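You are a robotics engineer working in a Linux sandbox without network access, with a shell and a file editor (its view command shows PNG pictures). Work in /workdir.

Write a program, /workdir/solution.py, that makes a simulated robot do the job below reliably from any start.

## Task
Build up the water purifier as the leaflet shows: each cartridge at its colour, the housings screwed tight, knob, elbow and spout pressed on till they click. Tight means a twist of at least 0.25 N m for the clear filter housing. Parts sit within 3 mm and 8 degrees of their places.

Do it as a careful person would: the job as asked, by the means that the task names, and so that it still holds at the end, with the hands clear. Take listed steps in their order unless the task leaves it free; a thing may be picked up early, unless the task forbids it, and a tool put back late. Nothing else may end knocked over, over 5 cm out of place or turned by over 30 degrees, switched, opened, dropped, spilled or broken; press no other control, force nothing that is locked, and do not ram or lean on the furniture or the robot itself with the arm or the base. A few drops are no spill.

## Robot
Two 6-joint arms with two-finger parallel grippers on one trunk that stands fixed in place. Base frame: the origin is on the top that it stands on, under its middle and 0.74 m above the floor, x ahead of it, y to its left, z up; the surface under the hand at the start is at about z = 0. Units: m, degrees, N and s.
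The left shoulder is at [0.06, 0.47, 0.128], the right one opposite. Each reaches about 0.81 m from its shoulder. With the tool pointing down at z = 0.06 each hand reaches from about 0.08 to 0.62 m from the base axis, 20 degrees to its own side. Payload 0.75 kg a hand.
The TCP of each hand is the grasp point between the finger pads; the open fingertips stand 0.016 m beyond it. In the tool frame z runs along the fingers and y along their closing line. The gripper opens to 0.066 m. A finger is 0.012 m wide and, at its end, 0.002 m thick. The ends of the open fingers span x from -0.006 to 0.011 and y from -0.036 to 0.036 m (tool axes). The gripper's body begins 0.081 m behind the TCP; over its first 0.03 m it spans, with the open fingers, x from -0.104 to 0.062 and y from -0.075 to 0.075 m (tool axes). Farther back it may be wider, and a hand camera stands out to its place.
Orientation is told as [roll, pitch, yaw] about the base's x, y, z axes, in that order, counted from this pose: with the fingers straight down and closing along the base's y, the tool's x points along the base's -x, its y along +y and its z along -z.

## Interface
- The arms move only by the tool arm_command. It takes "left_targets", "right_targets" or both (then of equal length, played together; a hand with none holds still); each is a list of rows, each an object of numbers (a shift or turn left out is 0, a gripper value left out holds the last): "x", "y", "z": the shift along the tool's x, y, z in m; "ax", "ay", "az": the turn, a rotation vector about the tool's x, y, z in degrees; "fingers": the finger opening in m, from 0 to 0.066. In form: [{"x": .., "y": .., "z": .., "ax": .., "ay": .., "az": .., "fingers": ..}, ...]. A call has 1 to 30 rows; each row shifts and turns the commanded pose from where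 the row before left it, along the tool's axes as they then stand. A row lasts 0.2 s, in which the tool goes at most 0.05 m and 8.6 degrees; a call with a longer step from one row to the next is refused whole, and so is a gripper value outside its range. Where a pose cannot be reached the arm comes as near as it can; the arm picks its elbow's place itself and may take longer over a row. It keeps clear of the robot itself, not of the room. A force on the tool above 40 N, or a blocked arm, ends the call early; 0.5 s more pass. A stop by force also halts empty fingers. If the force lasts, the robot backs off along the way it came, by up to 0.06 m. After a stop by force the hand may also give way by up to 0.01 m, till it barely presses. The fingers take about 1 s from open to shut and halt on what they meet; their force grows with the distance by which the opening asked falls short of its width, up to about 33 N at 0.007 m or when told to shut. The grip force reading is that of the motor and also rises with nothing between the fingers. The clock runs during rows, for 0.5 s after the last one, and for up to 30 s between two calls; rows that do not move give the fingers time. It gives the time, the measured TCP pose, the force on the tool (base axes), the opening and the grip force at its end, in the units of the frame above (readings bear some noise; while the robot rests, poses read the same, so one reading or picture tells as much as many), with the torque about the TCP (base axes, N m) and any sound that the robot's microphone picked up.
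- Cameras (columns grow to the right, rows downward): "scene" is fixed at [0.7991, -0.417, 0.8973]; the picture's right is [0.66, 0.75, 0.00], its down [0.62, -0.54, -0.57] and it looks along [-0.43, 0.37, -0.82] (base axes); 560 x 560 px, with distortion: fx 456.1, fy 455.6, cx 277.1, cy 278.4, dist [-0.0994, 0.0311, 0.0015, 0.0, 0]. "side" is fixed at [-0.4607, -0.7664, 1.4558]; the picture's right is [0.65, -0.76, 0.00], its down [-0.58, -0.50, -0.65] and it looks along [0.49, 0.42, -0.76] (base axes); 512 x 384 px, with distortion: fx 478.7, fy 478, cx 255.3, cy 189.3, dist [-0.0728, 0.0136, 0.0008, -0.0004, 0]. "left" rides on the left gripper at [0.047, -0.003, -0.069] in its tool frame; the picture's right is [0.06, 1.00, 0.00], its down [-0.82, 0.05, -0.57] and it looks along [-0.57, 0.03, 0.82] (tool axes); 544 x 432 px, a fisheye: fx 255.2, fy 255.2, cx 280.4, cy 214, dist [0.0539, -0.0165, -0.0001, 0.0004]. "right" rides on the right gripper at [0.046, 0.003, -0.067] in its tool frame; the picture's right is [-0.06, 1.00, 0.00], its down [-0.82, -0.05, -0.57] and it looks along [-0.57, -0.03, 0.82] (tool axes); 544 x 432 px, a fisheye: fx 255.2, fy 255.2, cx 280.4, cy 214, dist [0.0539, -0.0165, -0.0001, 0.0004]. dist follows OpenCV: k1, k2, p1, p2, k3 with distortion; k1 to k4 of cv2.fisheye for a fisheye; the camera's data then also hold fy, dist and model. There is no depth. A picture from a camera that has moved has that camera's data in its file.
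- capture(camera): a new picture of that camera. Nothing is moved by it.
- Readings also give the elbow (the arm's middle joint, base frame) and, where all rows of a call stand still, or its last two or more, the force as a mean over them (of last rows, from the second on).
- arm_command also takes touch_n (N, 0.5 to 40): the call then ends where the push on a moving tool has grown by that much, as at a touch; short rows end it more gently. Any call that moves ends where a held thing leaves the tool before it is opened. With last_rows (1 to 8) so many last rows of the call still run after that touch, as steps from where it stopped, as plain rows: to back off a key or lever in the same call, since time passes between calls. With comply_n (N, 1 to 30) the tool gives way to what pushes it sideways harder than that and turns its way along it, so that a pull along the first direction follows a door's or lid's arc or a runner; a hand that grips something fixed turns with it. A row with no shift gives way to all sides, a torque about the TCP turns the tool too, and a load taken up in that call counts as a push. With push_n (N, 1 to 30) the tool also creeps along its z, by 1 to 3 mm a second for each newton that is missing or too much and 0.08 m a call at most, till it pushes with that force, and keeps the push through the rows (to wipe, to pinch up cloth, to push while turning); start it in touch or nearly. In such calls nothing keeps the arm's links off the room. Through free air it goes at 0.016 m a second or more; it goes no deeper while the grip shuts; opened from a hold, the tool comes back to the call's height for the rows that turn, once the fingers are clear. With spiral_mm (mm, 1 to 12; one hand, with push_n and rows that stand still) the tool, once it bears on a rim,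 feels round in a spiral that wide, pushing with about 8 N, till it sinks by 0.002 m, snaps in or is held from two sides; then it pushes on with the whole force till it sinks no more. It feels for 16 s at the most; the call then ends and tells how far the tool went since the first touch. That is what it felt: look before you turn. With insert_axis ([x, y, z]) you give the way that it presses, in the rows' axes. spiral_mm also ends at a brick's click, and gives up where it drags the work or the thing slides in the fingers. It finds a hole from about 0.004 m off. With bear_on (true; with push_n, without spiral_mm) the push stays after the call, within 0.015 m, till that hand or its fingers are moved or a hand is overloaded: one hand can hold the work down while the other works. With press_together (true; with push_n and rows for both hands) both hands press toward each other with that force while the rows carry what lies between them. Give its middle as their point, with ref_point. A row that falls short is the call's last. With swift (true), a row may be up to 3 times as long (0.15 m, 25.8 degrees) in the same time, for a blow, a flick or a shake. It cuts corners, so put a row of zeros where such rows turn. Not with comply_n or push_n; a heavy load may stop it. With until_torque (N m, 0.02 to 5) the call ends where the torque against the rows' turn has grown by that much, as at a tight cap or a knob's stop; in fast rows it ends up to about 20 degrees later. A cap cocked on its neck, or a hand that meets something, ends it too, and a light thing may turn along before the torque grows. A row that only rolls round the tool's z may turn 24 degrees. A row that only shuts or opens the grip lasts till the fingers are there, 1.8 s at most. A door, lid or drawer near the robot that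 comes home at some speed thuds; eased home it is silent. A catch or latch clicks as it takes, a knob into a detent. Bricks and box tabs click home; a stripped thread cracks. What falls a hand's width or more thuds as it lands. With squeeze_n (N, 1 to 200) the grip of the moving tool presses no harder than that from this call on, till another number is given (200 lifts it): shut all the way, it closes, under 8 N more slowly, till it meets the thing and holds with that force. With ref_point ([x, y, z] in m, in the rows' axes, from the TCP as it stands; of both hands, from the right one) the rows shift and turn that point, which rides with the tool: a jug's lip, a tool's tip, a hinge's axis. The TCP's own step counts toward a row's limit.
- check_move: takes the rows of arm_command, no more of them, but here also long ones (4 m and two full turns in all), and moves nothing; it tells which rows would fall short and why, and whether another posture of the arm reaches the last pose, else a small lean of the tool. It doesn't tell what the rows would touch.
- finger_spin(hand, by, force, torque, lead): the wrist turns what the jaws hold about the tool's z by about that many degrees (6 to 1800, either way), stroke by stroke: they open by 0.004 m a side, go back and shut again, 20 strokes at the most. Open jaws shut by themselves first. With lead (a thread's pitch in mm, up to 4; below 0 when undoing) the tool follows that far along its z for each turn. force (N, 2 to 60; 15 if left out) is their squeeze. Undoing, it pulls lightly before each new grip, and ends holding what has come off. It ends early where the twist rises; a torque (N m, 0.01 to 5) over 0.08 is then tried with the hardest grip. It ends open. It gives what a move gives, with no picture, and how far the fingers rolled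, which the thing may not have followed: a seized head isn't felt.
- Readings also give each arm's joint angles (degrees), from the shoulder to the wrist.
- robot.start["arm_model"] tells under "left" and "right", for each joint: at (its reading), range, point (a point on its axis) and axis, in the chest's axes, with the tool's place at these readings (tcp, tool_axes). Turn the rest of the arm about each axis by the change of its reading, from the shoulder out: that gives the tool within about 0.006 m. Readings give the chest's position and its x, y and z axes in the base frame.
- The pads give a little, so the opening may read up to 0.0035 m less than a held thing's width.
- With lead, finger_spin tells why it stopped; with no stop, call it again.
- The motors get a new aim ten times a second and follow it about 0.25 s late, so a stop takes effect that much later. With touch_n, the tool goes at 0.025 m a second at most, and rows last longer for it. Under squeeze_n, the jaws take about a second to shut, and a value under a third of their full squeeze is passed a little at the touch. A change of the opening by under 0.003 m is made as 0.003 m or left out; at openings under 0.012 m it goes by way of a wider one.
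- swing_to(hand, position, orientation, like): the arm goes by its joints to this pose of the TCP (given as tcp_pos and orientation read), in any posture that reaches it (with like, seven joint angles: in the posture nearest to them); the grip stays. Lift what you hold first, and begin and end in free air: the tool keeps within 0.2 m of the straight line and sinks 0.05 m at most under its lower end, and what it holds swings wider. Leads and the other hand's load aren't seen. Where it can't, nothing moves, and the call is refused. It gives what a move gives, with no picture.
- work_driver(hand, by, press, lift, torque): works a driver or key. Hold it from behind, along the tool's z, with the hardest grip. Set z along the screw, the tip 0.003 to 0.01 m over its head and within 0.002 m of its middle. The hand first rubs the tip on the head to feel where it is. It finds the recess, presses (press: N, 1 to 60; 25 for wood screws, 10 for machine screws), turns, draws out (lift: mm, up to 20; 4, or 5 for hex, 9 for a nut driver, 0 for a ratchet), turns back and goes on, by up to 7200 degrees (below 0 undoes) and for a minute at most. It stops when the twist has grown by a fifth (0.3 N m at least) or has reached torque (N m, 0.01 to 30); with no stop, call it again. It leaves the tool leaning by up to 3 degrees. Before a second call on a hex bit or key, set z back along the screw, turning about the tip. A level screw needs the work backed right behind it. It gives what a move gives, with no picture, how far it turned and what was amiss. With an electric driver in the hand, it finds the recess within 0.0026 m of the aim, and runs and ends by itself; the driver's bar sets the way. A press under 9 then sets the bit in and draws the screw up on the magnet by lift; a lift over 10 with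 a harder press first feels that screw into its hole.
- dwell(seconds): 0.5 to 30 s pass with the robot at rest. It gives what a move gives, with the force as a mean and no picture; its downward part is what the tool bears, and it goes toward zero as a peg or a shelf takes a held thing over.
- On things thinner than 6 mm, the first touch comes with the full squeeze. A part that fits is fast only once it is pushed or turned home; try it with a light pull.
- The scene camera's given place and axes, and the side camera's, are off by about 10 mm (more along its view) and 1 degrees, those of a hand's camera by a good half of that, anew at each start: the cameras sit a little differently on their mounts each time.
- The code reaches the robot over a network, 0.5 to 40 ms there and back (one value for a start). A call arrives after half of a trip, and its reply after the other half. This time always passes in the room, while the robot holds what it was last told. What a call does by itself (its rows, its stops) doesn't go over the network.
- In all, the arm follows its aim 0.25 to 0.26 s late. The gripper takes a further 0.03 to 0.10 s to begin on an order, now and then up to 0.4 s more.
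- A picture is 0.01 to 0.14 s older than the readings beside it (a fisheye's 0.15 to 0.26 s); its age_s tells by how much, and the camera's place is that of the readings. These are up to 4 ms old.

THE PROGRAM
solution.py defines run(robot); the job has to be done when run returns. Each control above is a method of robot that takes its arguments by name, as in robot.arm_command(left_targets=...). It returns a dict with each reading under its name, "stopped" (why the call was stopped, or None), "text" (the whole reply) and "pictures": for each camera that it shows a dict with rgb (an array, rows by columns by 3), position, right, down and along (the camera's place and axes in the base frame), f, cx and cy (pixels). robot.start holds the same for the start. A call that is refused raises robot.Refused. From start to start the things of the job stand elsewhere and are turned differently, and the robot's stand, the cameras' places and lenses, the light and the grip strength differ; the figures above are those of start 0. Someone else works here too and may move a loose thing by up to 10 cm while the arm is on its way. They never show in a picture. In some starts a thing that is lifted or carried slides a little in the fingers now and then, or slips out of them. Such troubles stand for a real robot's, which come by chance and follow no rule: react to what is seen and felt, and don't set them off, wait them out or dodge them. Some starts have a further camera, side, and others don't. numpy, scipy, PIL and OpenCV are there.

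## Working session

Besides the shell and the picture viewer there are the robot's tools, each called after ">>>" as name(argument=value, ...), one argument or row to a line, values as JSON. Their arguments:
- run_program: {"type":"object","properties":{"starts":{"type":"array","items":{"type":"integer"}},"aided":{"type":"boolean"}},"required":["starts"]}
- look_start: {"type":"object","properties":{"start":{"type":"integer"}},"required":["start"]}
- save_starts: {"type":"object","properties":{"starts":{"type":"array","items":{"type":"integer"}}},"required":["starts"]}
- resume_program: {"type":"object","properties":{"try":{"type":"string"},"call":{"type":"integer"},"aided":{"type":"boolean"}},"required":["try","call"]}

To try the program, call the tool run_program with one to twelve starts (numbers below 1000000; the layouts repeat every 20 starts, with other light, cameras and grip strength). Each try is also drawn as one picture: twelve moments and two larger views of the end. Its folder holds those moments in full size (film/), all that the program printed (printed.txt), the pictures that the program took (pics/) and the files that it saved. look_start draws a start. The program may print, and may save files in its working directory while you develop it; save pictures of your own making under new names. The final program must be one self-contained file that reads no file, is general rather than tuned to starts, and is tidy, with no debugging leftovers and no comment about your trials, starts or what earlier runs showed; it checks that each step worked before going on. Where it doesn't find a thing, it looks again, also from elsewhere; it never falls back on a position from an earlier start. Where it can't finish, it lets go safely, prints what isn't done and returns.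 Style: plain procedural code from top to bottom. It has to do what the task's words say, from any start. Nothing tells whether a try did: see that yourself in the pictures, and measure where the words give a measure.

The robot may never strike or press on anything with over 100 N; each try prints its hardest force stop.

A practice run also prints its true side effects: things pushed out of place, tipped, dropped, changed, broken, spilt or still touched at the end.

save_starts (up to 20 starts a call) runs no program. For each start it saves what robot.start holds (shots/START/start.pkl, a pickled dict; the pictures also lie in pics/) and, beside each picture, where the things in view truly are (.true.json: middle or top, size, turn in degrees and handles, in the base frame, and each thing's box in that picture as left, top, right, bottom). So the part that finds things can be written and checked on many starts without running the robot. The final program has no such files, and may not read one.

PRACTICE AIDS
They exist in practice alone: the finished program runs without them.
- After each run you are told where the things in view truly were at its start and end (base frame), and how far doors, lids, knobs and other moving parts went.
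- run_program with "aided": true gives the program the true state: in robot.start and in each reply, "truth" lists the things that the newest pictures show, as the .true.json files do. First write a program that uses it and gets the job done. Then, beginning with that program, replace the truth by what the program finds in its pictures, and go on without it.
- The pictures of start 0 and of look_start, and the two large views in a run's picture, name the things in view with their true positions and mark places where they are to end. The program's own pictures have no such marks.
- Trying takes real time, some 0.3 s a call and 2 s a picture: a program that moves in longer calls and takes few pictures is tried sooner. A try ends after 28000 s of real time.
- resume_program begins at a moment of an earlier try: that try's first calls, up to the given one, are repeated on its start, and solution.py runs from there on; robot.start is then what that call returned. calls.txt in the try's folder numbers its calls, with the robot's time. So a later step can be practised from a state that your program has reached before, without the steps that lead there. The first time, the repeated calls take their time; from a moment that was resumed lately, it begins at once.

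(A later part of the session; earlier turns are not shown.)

View /workdir/m.png

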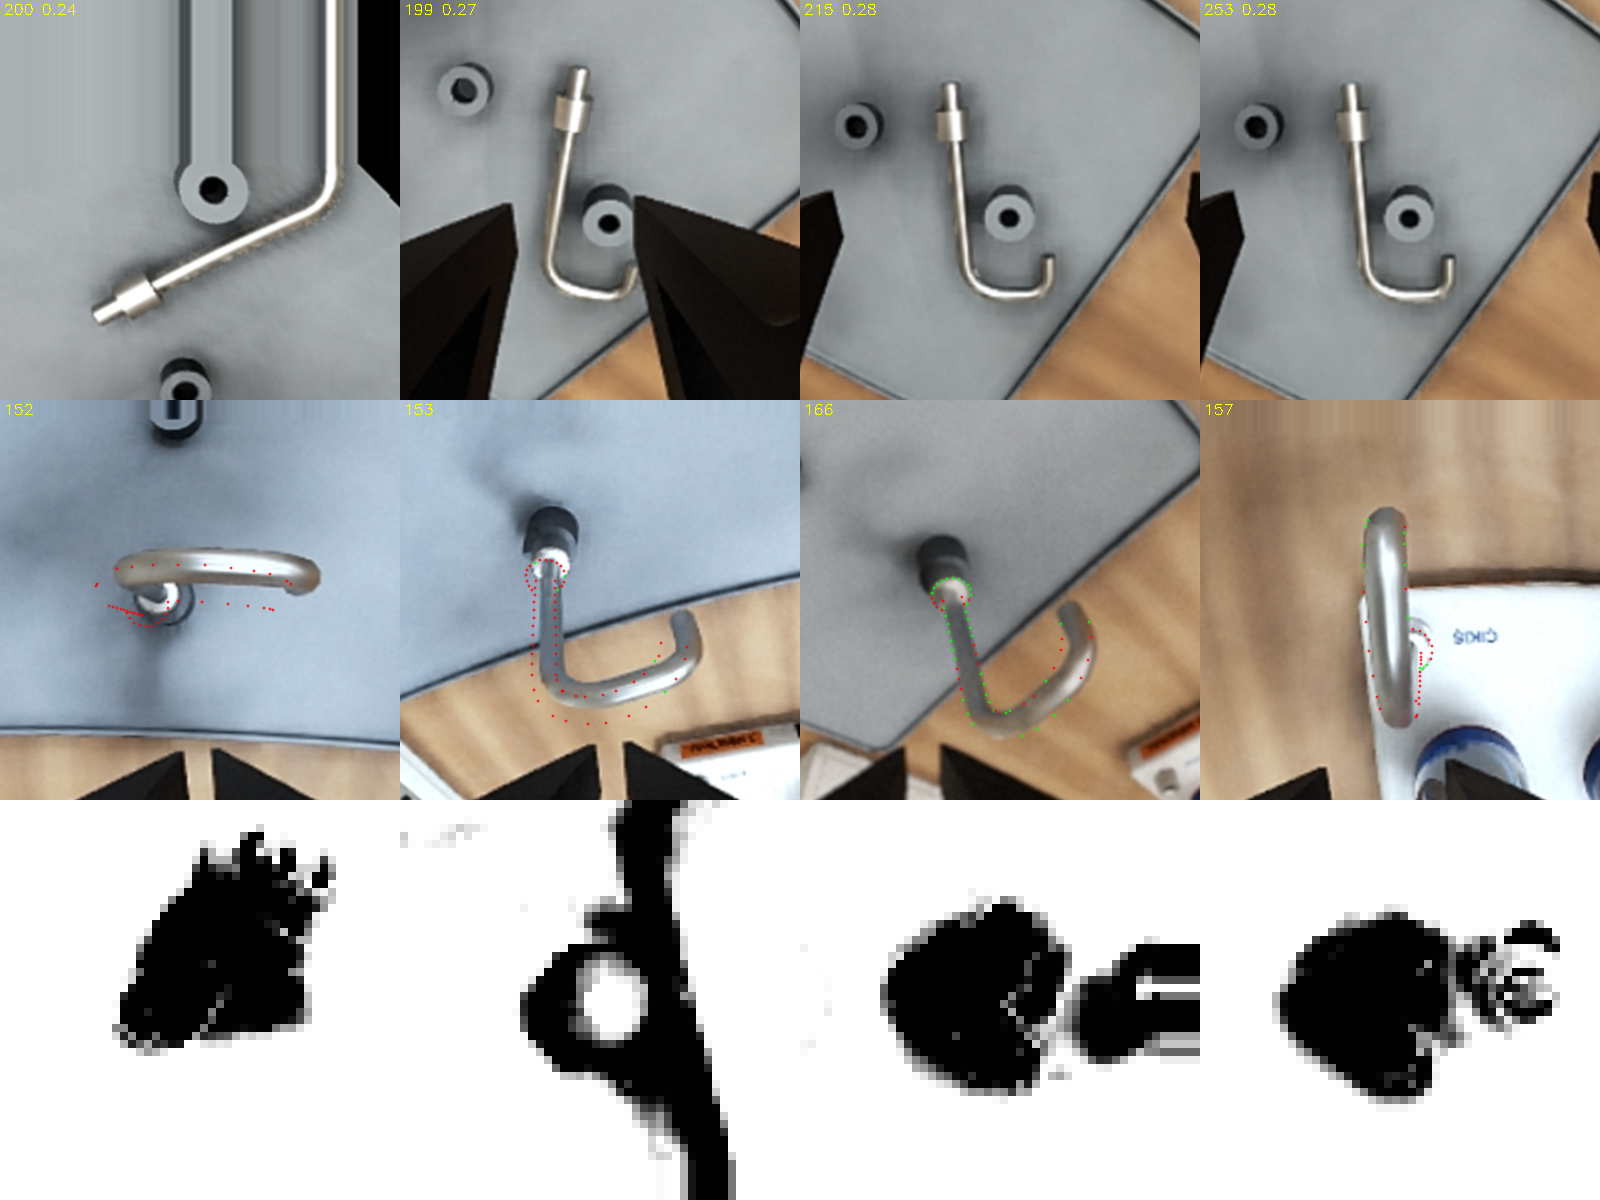

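```bash
cd /workdir && wc -l src/*.py && cat src/a_arm.py src/b_shapes.py
```

```text
   310 src/a_arm.py
   111 src/b_shapes.py
   319 src/c_eye.py
   202 src/d_find.py
    42 src/dev0.py
   116 src/dev1.py
   259 src/e_room.py
    10 src/exp_head.py
   135 src/f_plan.py
   157 src/g_base.py
   418 src/h_job.py
  2079 total
"""Builds up the three-stage water purifier in the order of its leaflet."""
import contextlib
import functools
import itertools

import cv2
import numpy as np
from scipy.optimize import least_squares

HANDS = ("left", "right")
UP = np.array([0.0, 0.0, 1.0])
FINGERS_DOWN = np.diag([-1.0, 1.0, -1.0])
WIDE_OPEN, FINGERTIP = 0.066, 0.016

# What the program knows while it runs: the robot, its last reply, the arms' calibration and aims, the things found.
world = {}


class Trouble(Exception):
    """A step did not go as planned."""


# ---------------------------------------------------------------- frames

def spin(vector):
    """Rotation matrix of a rotation vector in degrees."""
    return cv2.Rodrigues(np.radians(np.asarray(vector, float)))[0]


def spin_of(axes):
    """Rotation vector in degrees of a rotation matrix."""
    return np.degrees(cv2.Rodrigues(np.ascontiguousarray(axes))[0].ravel())


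def about_y(angle):
    return spin([0, angle, 0])


def about_z(angle):
    return spin([0, 0, angle])


def frame(position=(0, 0, 0), axes=None):
    pose = np.eye(4)
    pose[:3, 3] = position
    if axes is not None:
        pose[:3, :3] = axes
    return pose


def invert(pose):
    return frame(-pose[:3, :3].T @ pose[:3, 3], pose[:3, :3].T)


def carry(pose, points):
    return np.asarray(points, float) @ pose[:3, :3].T + pose[:3, 3]


def shifted(pose, shift):
    return frame(pose[:3, 3] + shift, pose[:3, :3])


def flat_pose(x, y, yaw, z=0.0):
    return frame([x, y, z], about_z(yaw))


def blend(start, end, share):
    turn = spin_of(start[:3, :3].T @ end[:3, :3])
    return frame(start[:3, 3] + share * (end[:3, 3] - start[:3, 3]), start[:3, :3] @ spin(share * turn))


def length(vectors):
    return np.linalg.norm(vectors, axis=-1)


def unit(vectors):
    return vectors / (length(vectors)[..., None] + 1e-12)


def bearing(vector):
    return np.degrees(np.arctan2(vector[1], vector[0]))


def angle_between(a, b):
    return np.degrees(np.arctan2(length(np.cross(a, b)), np.dot(a, b)))


def wrap(angle):
    return (angle + 180) % 360 - 180


# ---------------------------------------------------------------- the arms

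SHOULDER = {"left": np.array([0.06, 0.47, 0.128]), "right": np.array([0.06, -0.47, 0.128])}
UPPER_ARM, FOREARM, HAND = np.array([0.0596, 0.0, 0.3]), 0.3, 0.2
JOINT_LOW, JOINT_HIGH = np.array([-130, -95, 14, -150, 14, -168]), np.array([130, 66, 165, 150, 122, 168])
STIFFNESS = np.array([43, 265, 227, 10.4, 37, 10.4])       # N m per radian
FRICTION = np.array([0.15, 0.5, 0.42, 0.15, 0.22, 0.18])   # degrees by which a moving joint trails its aim

# An arm's calibration: joint offsets, shift and lean of its foot, shift and turn of its camera (degrees and m).
OFFSETS, FOOT_SHIFT, FOOT_LEAN, EYE_SHIFT, EYE_TURN = slice(0, 6), slice(6, 9), slice(9, 11), slice(11, 14), slice(14, 17)
CALIBRATION_SPREAD = np.array([2, .3, .3, 4, 2, 1.5, .004, .004, .002, .25, .25, .004, .004, .004, .5, .5, .5])


def nominal_pose(hand, q):
    upper = about_z(q[0]) @ about_y(q[1])
    fore = upper @ about_y(q[2])
    axes = fore @ about_z(q[3]) @ about_y(q[4]) @ about_z(q[5])
    return frame(SHOULDER[hand] + upper @ UPPER_ARM + FOREARM * fore[:, 2] + HAND * axes[:, 2], axes)


def nominal_joints(hand, pose):
    wrist = pose[:3, 3] - HAND * pose[:3, 2] - SHOULDER[hand]
    upper = length(UPPER_ARM)
    span = min(length(wrist), upper + FOREARM - 1e-6)
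    if not 0.05 < length(wrist) < span + 0.002:
        return None
    crook = np.degrees(np.arctan2(UPPER_ARM[0], UPPER_ARM[2]))
    lean = np.degrees(np.arctan2(length(wrist[:2]), wrist[2])
                      - np.arccos((upper ** 2 + span ** 2 - FOREARM ** 2) / (2 * upper * span)))
    bend = np.degrees(np.arccos((span ** 2 - upper ** 2 - FOREARM ** 2) / (2 * upper * FOREARM)))
    m = (about_z(bearing(wrist)) @ about_y(lean + bend)).T @ pose[:3, :3]
    hand_angles = np.arctan2([m[1, 2], np.hypot(m[0, 2], m[1, 2]), m[2, 1]], [m[0, 2], m[2, 2], -m[2, 0]])
    return np.array([bearing(wrist), lean - crook, bend + crook, *np.degrees(hand_angles)])


def foot_pose(hand, calibration):
    lean = spin([*calibration[FOOT_LEAN], 0])
    return frame(SHOULDER[hand] + calibration[FOOT_SHIFT] - lean @ SHOULDER[hand], lean)


def pose_at(hand, q):
    """The true pose of the tool at true joint angles."""
    return foot_pose(hand, world["calibration"][hand]) @ nominal_pose(hand, q)


def joints_for(hand, pose):
    """True joint angles for a true pose of the tool, or None."""
    return nominal_joints(hand, invert(foot_pose(hand, world["calibration"][hand])) @ pose)


def easy_joints(hand, pose):
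    """As joints_for, but only well inside the joints' ranges."""
    q = joints_for(hand, pose)
    return q if q is not None and np.all(q > JOINT_LOW) and np.all(q < JOINT_HIGH) and q[2] > 27 else None


def read_pose(hand):
    roll, pitch, yaw = world["reply"][hand + "_orientation"]
    return frame(world["reply"][hand + "_tcp_pos"], about_z(yaw) @ about_y(pitch) @ spin([roll, 0, 0]) @ FINGERS_DOWN)


def read_joints(hand):
    return nominal_joints(hand, read_pose(hand))


def joints(hand):
    return read_joints(hand) + world["calibration"][hand][OFFSETS]


def tool(hand):
    return pose_at(hand, joints(hand))


def finger_gap(hand):
    return world["reply"][hand + "_finger_gap"]


def sag(q):
    """By how much the joints' aims must be raised against the arm's weight."""
    upper, fore, hand = np.sin(np.radians([q[1] + 11.3, q[1] + q[2], q[1] + q[2] + q[4] * np.cos(np.radians(q[3]))]))
    return np.array([0, -0.8 * upper - 0.6 * fore - 0.15 * hand, -0.45 * fore - 0.15 * hand, 0, -0.15 * hand, 0])


def motor_angles(hand, q):
    return q - world["calibration"][hand][OFFSETS] + sag(q)


def leaning(hand, point, tilt=0.0, roll=0.0, swerve=0.0):
    """Tool axes that point down and by tilt away from the shoulder."""
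    return about_z(bearing(point - SHOULDER[hand]) + swerve) @ about_y(-tilt) @ about_z(roll) @ FINGERS_DOWN


# ---------------------------------------------------------------- moving

def call(name, **arguments):
    """One call of the robot. It keeps the reply and what was heard."""
    reply = getattr(world["robot"], name)(**arguments)
    world["reply"] = reply
    if reply.get("heard"):
        world["heard"].append(str(reply["heard"]))
    return reply


def aim_where_it_is(hand):
    world["aim"][hand] = joints(hand) - sag(joints(hand))


def swing(hand, q):
    """Goes by the joints to these angles."""
    motors = motor_angles(hand, q)
    pose = nominal_pose(hand, motors)
    m = pose[:3, :3] @ FINGERS_DOWN
    angles = np.degrees([np.arctan2(m[2, 1], m[2, 2]), -np.arcsin(np.clip(m[2, 0], -1, 1)), np.arctan2(m[1, 0], m[0, 0])])
    like = np.insert(motors * ([-1, 1, 1, -1, 1, -1] if hand == "left" else 1), 2, 0)
    try:
        reply = call("swing_to", hand=hand, position=pose[:3, 3].tolist(), orientation=angles.tolist(), like=like.tolist())
    except world["robot"].Refused:
        return play({hand: [q]})
    world["aim"][hand] = q
    if reply["stopped"]:
        aim_where_it_is(hand)
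        raise Trouble(reply["stopped"])


def command(rows, **options):
    """Plays rows for one or both hands. A stop that was not asked for is a trouble."""
    reply = call("arm_command", **{hand + "_targets": own for hand, own in rows.items()}, **options)
    if reply["stopped"] or "push_n" in options:
        for hand in rows:
            aim_where_it_is(hand)
    if reply["stopped"] and not options:
        raise Trouble(reply["stopped"])
    return reply


def rows_through(hand, aims):
    poses = [nominal_pose(hand, motor_angles(hand, q)) for q in aims]
    steps = [invert(before) @ after for before, after in zip(poses, poses[1:])]
    return np.array([[*step[:3, 3], *spin_of(step[:3, :3])] for step in steps])


def play(paths, pace=0.03, **options):
    """Leads the aims of one or both arms through lists of joint angles, in rows no longer than the pace."""
    aims, total = {hand: [world["aim"][hand]] for hand in paths}, 0
    for goals in zip(*paths.values()):
        steps = [rows_through(hand, [aims[hand][-1], goal])[0] for hand, goal in zip(paths, goals)]
        count = 1 + int(max(max(length(step[:3]) / pace, length(step[3:]) / 6.5) for step in steps))
        total += count
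        for hand, goal in zip(paths, goals):
            aims[hand] += list(np.linspace(aims[hand][-1], goal, count + 1)[1:])
    for first in range(0, total, 30):
        rows = {hand: [dict(zip(("x", "y", "z", "ax", "ay", "az"), row))
                       for row in rows_through(hand, own[first:first + 31]).tolist()] for hand, own in aims.items()}
        world["aim"].update({hand: own[min(first + 30, total)] for hand, own in aims.items()})
        if command(rows, **options)["stopped"]:
            return


def joints_near(hand, pose, near):
    """Joint angles for a pose, without a full turn of a joint from the near ones."""
    q = joints_for(hand, pose)
    if q is None:
        raise Trouble(f"the {hand} hand does not reach there")
    return near + wrap(q - near)


def glide(goals, pace=0.02):
    """Takes one or both hands along straight lines. The aims run ahead by the joints' friction."""
    starts = {hand: tool(hand) for hand in goals}
    steps = [invert(starts[hand]) @ goal for hand, goal in goals.items()]
    count = 1 + int(max(max(length(step[:3, 3]) / pace, length(spin_of(step[:3, :3])) / 5) for step in steps))
    paths = {hand: [] for hand in goals}
    for hand, goal in goals.items():
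        q = joints(hand)
        lead = np.clip(world["aim"][hand] - q, -FRICTION, FRICTION)
        for share in np.arange(1, count + 1) / count:
            before, q = q, joints_near(hand, blend(starts[hand], goal, share), q)
            lead = np.where(np.abs(q - before) > 0.03, np.sign(q - before) * FRICTION, lead / 2)
            paths[hand].append(q + lead)
    play(paths)


def settle(hand, goal, point=(0, 0, 0), tolerance=0.0007, tries=4):
    """Nudges the joints till this point of the tool is where the goal has it."""
    wanted = joints_near(hand, goal, joints(hand))
    for _ in range(tries):
        if length((carry(tool(hand), point) - carry(goal, point)) * [1, 1, 0.5]) < tolerance:
            return
        q = joints(hand)
        way, missing = np.sign(wanted - q), np.abs(wanted - q)
        lead = np.clip(world["aim"][hand] - q, -2 * FRICTION - 0.3, 2 * FRICTION + 0.3)
        push = np.maximum(FRICTION + missing, way * lead + np.maximum(0.7 * missing, 0.04))
        rest = np.clip(lead, -0.6 * FRICTION, 0.6 * FRICTION)
        play({hand: [q + np.where(missing > [0.04, 0.04, 0.04, 0.12, 0.12, 0.3], way * push, rest)]})


def relax(*hands):
    """Takes the strain out of arms that press on something or hold something fixed. A stop does so too."""
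    with contextlib.suppress(Trouble):
        play({hand: [joints(hand)] for hand in hands})


def grip(opening, *hands):
    for _ in range(3):
        with contextlib.suppress(Trouble):
            return command({hand: [{"fingers": float(np.clip(opening, 0, WIDE_OPEN))}] for hand in hands})
    raise Trouble("the fingers are blocked")


def bear_down(hand, goal, point, force):
    """Strains the joints so that this point of the tool pushes straight down, on the plumb line that the goal gives it.

    The allowance for friction fades toward the force limit; a stop at that limit merely ends the push."""
    level = carry(tool(hand), point)[2] - carry(goal, point)[2]
    q = joints_near(hand, shifted(goal, level * UP), joints(hand))
    arms = np.array([carry(pose_at(hand, q + turn) - pose_at(hand, q), point)[2] for turn in np.degrees(1e-4) * np.eye(6)]) / 1e-4
    friction = FRICTION * np.tanh(force * arms / 0.2) * np.clip((34 - force) / 18, 0, 1)
    with contextlib.suppress(Trouble):
        play({hand: [q - np.degrees(force * arms / STIFFNESS) - friction]}, 0.004)


# ---------------------------------------------------------------- shapes
# Every thing is a list of cylinders (start, end, radius, tint) in its own frame, z up as it is fitted.

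def upright(low, high, radius, tint, x=0.0, y=0.0):
    return (x, y, low), (x, y, high), radius, tint


def tube(points, radius, tint):
    return [(tuple(a), tuple(b), radius, tint) for a, b in zip(points, points[1:])]


def circle(radius, count, first=0, last=360):
    angles = np.radians(np.linspace(first, last, count))
    return radius * np.stack([np.cos(angles), np.sin(angles), 0 * angles], 1)


SLAB = np.array([0.135, 0.066, 0.030])     # half length, half width and height of the purifier's base
BOSSES = [(-0.088, 0.028), (0.0, 0.028), (0.088, 0.028)]
BOSS_TOP = 0.0435
INLET, STEM, OUTLET = (-0.112, -0.044), (0.0, -0.044), (0.112, -0.044)
PORT_TOP, PLUG_SEAT = 0.043, 0.030

RING_RADIUS, RING_WALL = 0.026, 0.0022
CARTRIDGES = ("white", "black", "orange")

SHAPES = {
    "base": [upright(SLAB[2], BOSS_TOP, 0.0233, "blue", *at) for at in BOSSES]
    + [upright(BOSS_TOP, 0.058, 0.006, None, *at) for at in BOSSES]
    + [upright(SLAB[2], PORT_TOP, 0.0095, None, *at) for at in (INLET, OUTLET)]
    + [upright(SLAB[2], PORT_TOP + 0.0002, 0.006, "hole", *at) for at in (INLET, OUTLET)]
    + [upright(SLAB[2], 0.046, 0.0035, None, *STEM)],
    "ring": tube(circle(RING_RADIUS * 1.0086, 25), RING_WALL, "red"),
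    "stopper": [upright(0, 0.008, 0.0065, "blue"), upright(0.008, 0.016, 0.016, "blue"), upright(0.016, 0.018, 0.014, "blue")],
    "housing": [upright(0, 0.0155, 0.028, "blue"), upright(0.0155, 0.1085, 0.027, "clear"), upright(0.1085, 0.112, 0.025, "clear"),
                upright(0.112, 0.114, 0.021, "clear")],
    "knob": [upright(0, 0.019, 0.014, "black")],
    "elbow": [upright(0, 0.0133, 0.0048, "blue"), upright(0.0133, 0.035, 0.0089, "blue"), upright(0.035, 0.036, 0.008, "blue"),
              ((0, 0, 0.0273), (0, -0.024, 0.0273), 0.0063, "blue"), ((0, -0.024, 0.0273), (0, -0.027, 0.0273), 0.0058, None)],
    "spout": [upright(0, 0.014, 0.005, None), upright(0.014, 0.027, 0.009, None), upright(0.027, 0.028, 0.009, "flange"),
              upright(0.028, 0.101, 0.0045, "steel")]
    + tube(circle(0.0245, 7, 0, 180)[:, [2, 0, 1]] + [0, -0.0245, 0.101], 0.0045, "steel"),
    "holder": [upright(0, 0.014, 0.011, "black"), upright(0.001, 0.0142, 0.0055, "hole")],
}
for colour in CARTRIDGES:
    SHAPES[colour] = [upright(0, 0.085, 0.0191, colour), upright(-0.0002, 0.0852, 0.0063, "hole")]

# The parts by which these things show best from above while they stand.
TELLTALES = {"housing": [upright(0.06, 0.114, 0.0265, "clear")],
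             "spout": [upright(0, 0.013, 0.012, "black"), upright(0.026, 0.029, 0.008, "flange"),
                       ((0, -0.008, 0.128), (0, -0.041, 0.128), 0.003, "steel")]}

# How things rest when they are loose: their turn from upright, their origin's height, the bearings to try, how likely it is.
STANDING, ON_SIDE, ON_HEAD = np.eye(3), about_y(90), about_y(180)
POSTURES = {
    "ring": [(STANDING, 0.0095, 1, 1), (STANDING, 0.002, 1, 1), (STANDING, 0.03, 1, 0.7), (STANDING, 0.042, 1, 0.7)],
    "stopper": [(STANDING, 0, 1, 1), (about_y(37), 0.004, 8, 0.9), (ON_SIDE, 0.016, 8, 0.7), (ON_HEAD, 0.018, 1, 0.4)],
    "housing": [(STANDING, 0, 1, 1), (ON_SIDE, 0.028, 24, 0.7), (ON_HEAD, 0.114, 1, 0.7)],
    "knob": [(STANDING, 0, 1, 1), (ON_SIDE, 0.014, 8, 0.7)],
    "elbow": [(STANDING, 0, 12, 1), (ON_SIDE @ about_z(6), 0.009, 12, 1), (ON_SIDE.T @ about_z(-6), 0.009, 12, 1)],
    "spout": [(STANDING, 0.007, 24, 1), (ON_SIDE, 0.007, 36, 0.5), (ON_SIDE.T, 0.007, 36, 0.5)],
    "holder": [(STANDING, 0, 1, 1)],
    **{colour: [(STANDING, 0, 1, 1), (ON_SIDE, 0.019, 24, 0.7)] for colour in CARTRIDGES},
}
RESTING = {"ring": POSTURES["ring"][1:2], "stopper": POSTURES["stopper"][::2], "elbow": POSTURES["elbow"][1:],
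           "spout": POSTURES["spout"][1:], **{kind: POSTURES[kind][:2] for kind in ("housing", "knob", *CARTRIDGES)}}
LEAST_SHARE = {"spout": 0.4, "housing": 0.45, "stopper": 0.5}    # of its outline that a thing must show; most must show more


def shape_of(kind):
    """The base's shape includes what has been fitted to it."""
    return SHAPES[kind] + world["fitted"] if kind == "base" else SHAPES[kind]


def middle_of(kind):
    ends = np.reshape([c[:2] for c in SHAPES[kind]], (-1, 3))
    return (ends.min(0) + ends.max(0)) / 2


def solids(shape, pose):
    """The cylinders of a shape at a pose, as arrays."""
    start, end = carry(pose, [c[0] for c in shape]), carry(pose, [c[1] for c in shape])
    return {"start": start, "axis": unit(end - start), "length": length(end - start),
            "radius": np.array([c[2] for c in shape]), "tint": np.array([str(c[3]) for c in shape], object)}


def joined(groups):
    return {key: np.concatenate([group[key] for group in groups]) for key in groups[0]}


def ray_hits(origin, rays, group):
    """For each ray and cylinder the distance at which the ray enters it, or infinity."""
    away = origin - group["start"]
    height, slope = np.sum(away * group["axis"], 1), rays @ group["axis"].T
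    a = np.maximum(1 - slope ** 2, 1e-9)
    b = rays @ away.T - height * slope
    square = b * b - a * (np.sum(away ** 2, 1) - height ** 2 - group["radius"] ** 2)
    root, slope = np.sqrt(np.maximum(square, 0)), np.where(np.abs(slope) < 1e-9, 1e-9, slope)
    first, second = -height / slope, (group["length"] - height) / slope
    enter = np.maximum((-b - root) / a, np.minimum(first, second))
    leave = np.minimum((-b + root) / a, np.maximum(first, second))
    return np.where((square > 0) & (enter < leave) & (leave > 0), enter, np.inf)


def distances(points, group):
    """For each point and cylinder how far the point is outside it; below zero it is inside."""
    height = points @ group["axis"].T - np.sum(group["start"] * group["axis"], 1)
    square = np.sum(points ** 2, 1)[:, None] - 2 * points @ group["start"].T + np.sum(group["start"] ** 2, 1) - height ** 2
    beside, beyond = np.sqrt(np.maximum(square, 0)) - group["radius"], np.maximum(-height, height - group["length"])
    return np.minimum(np.maximum(beside, beyond), 0) + np.hypot(np.maximum(beside, 0), np.maximum(beyond, 0))
```

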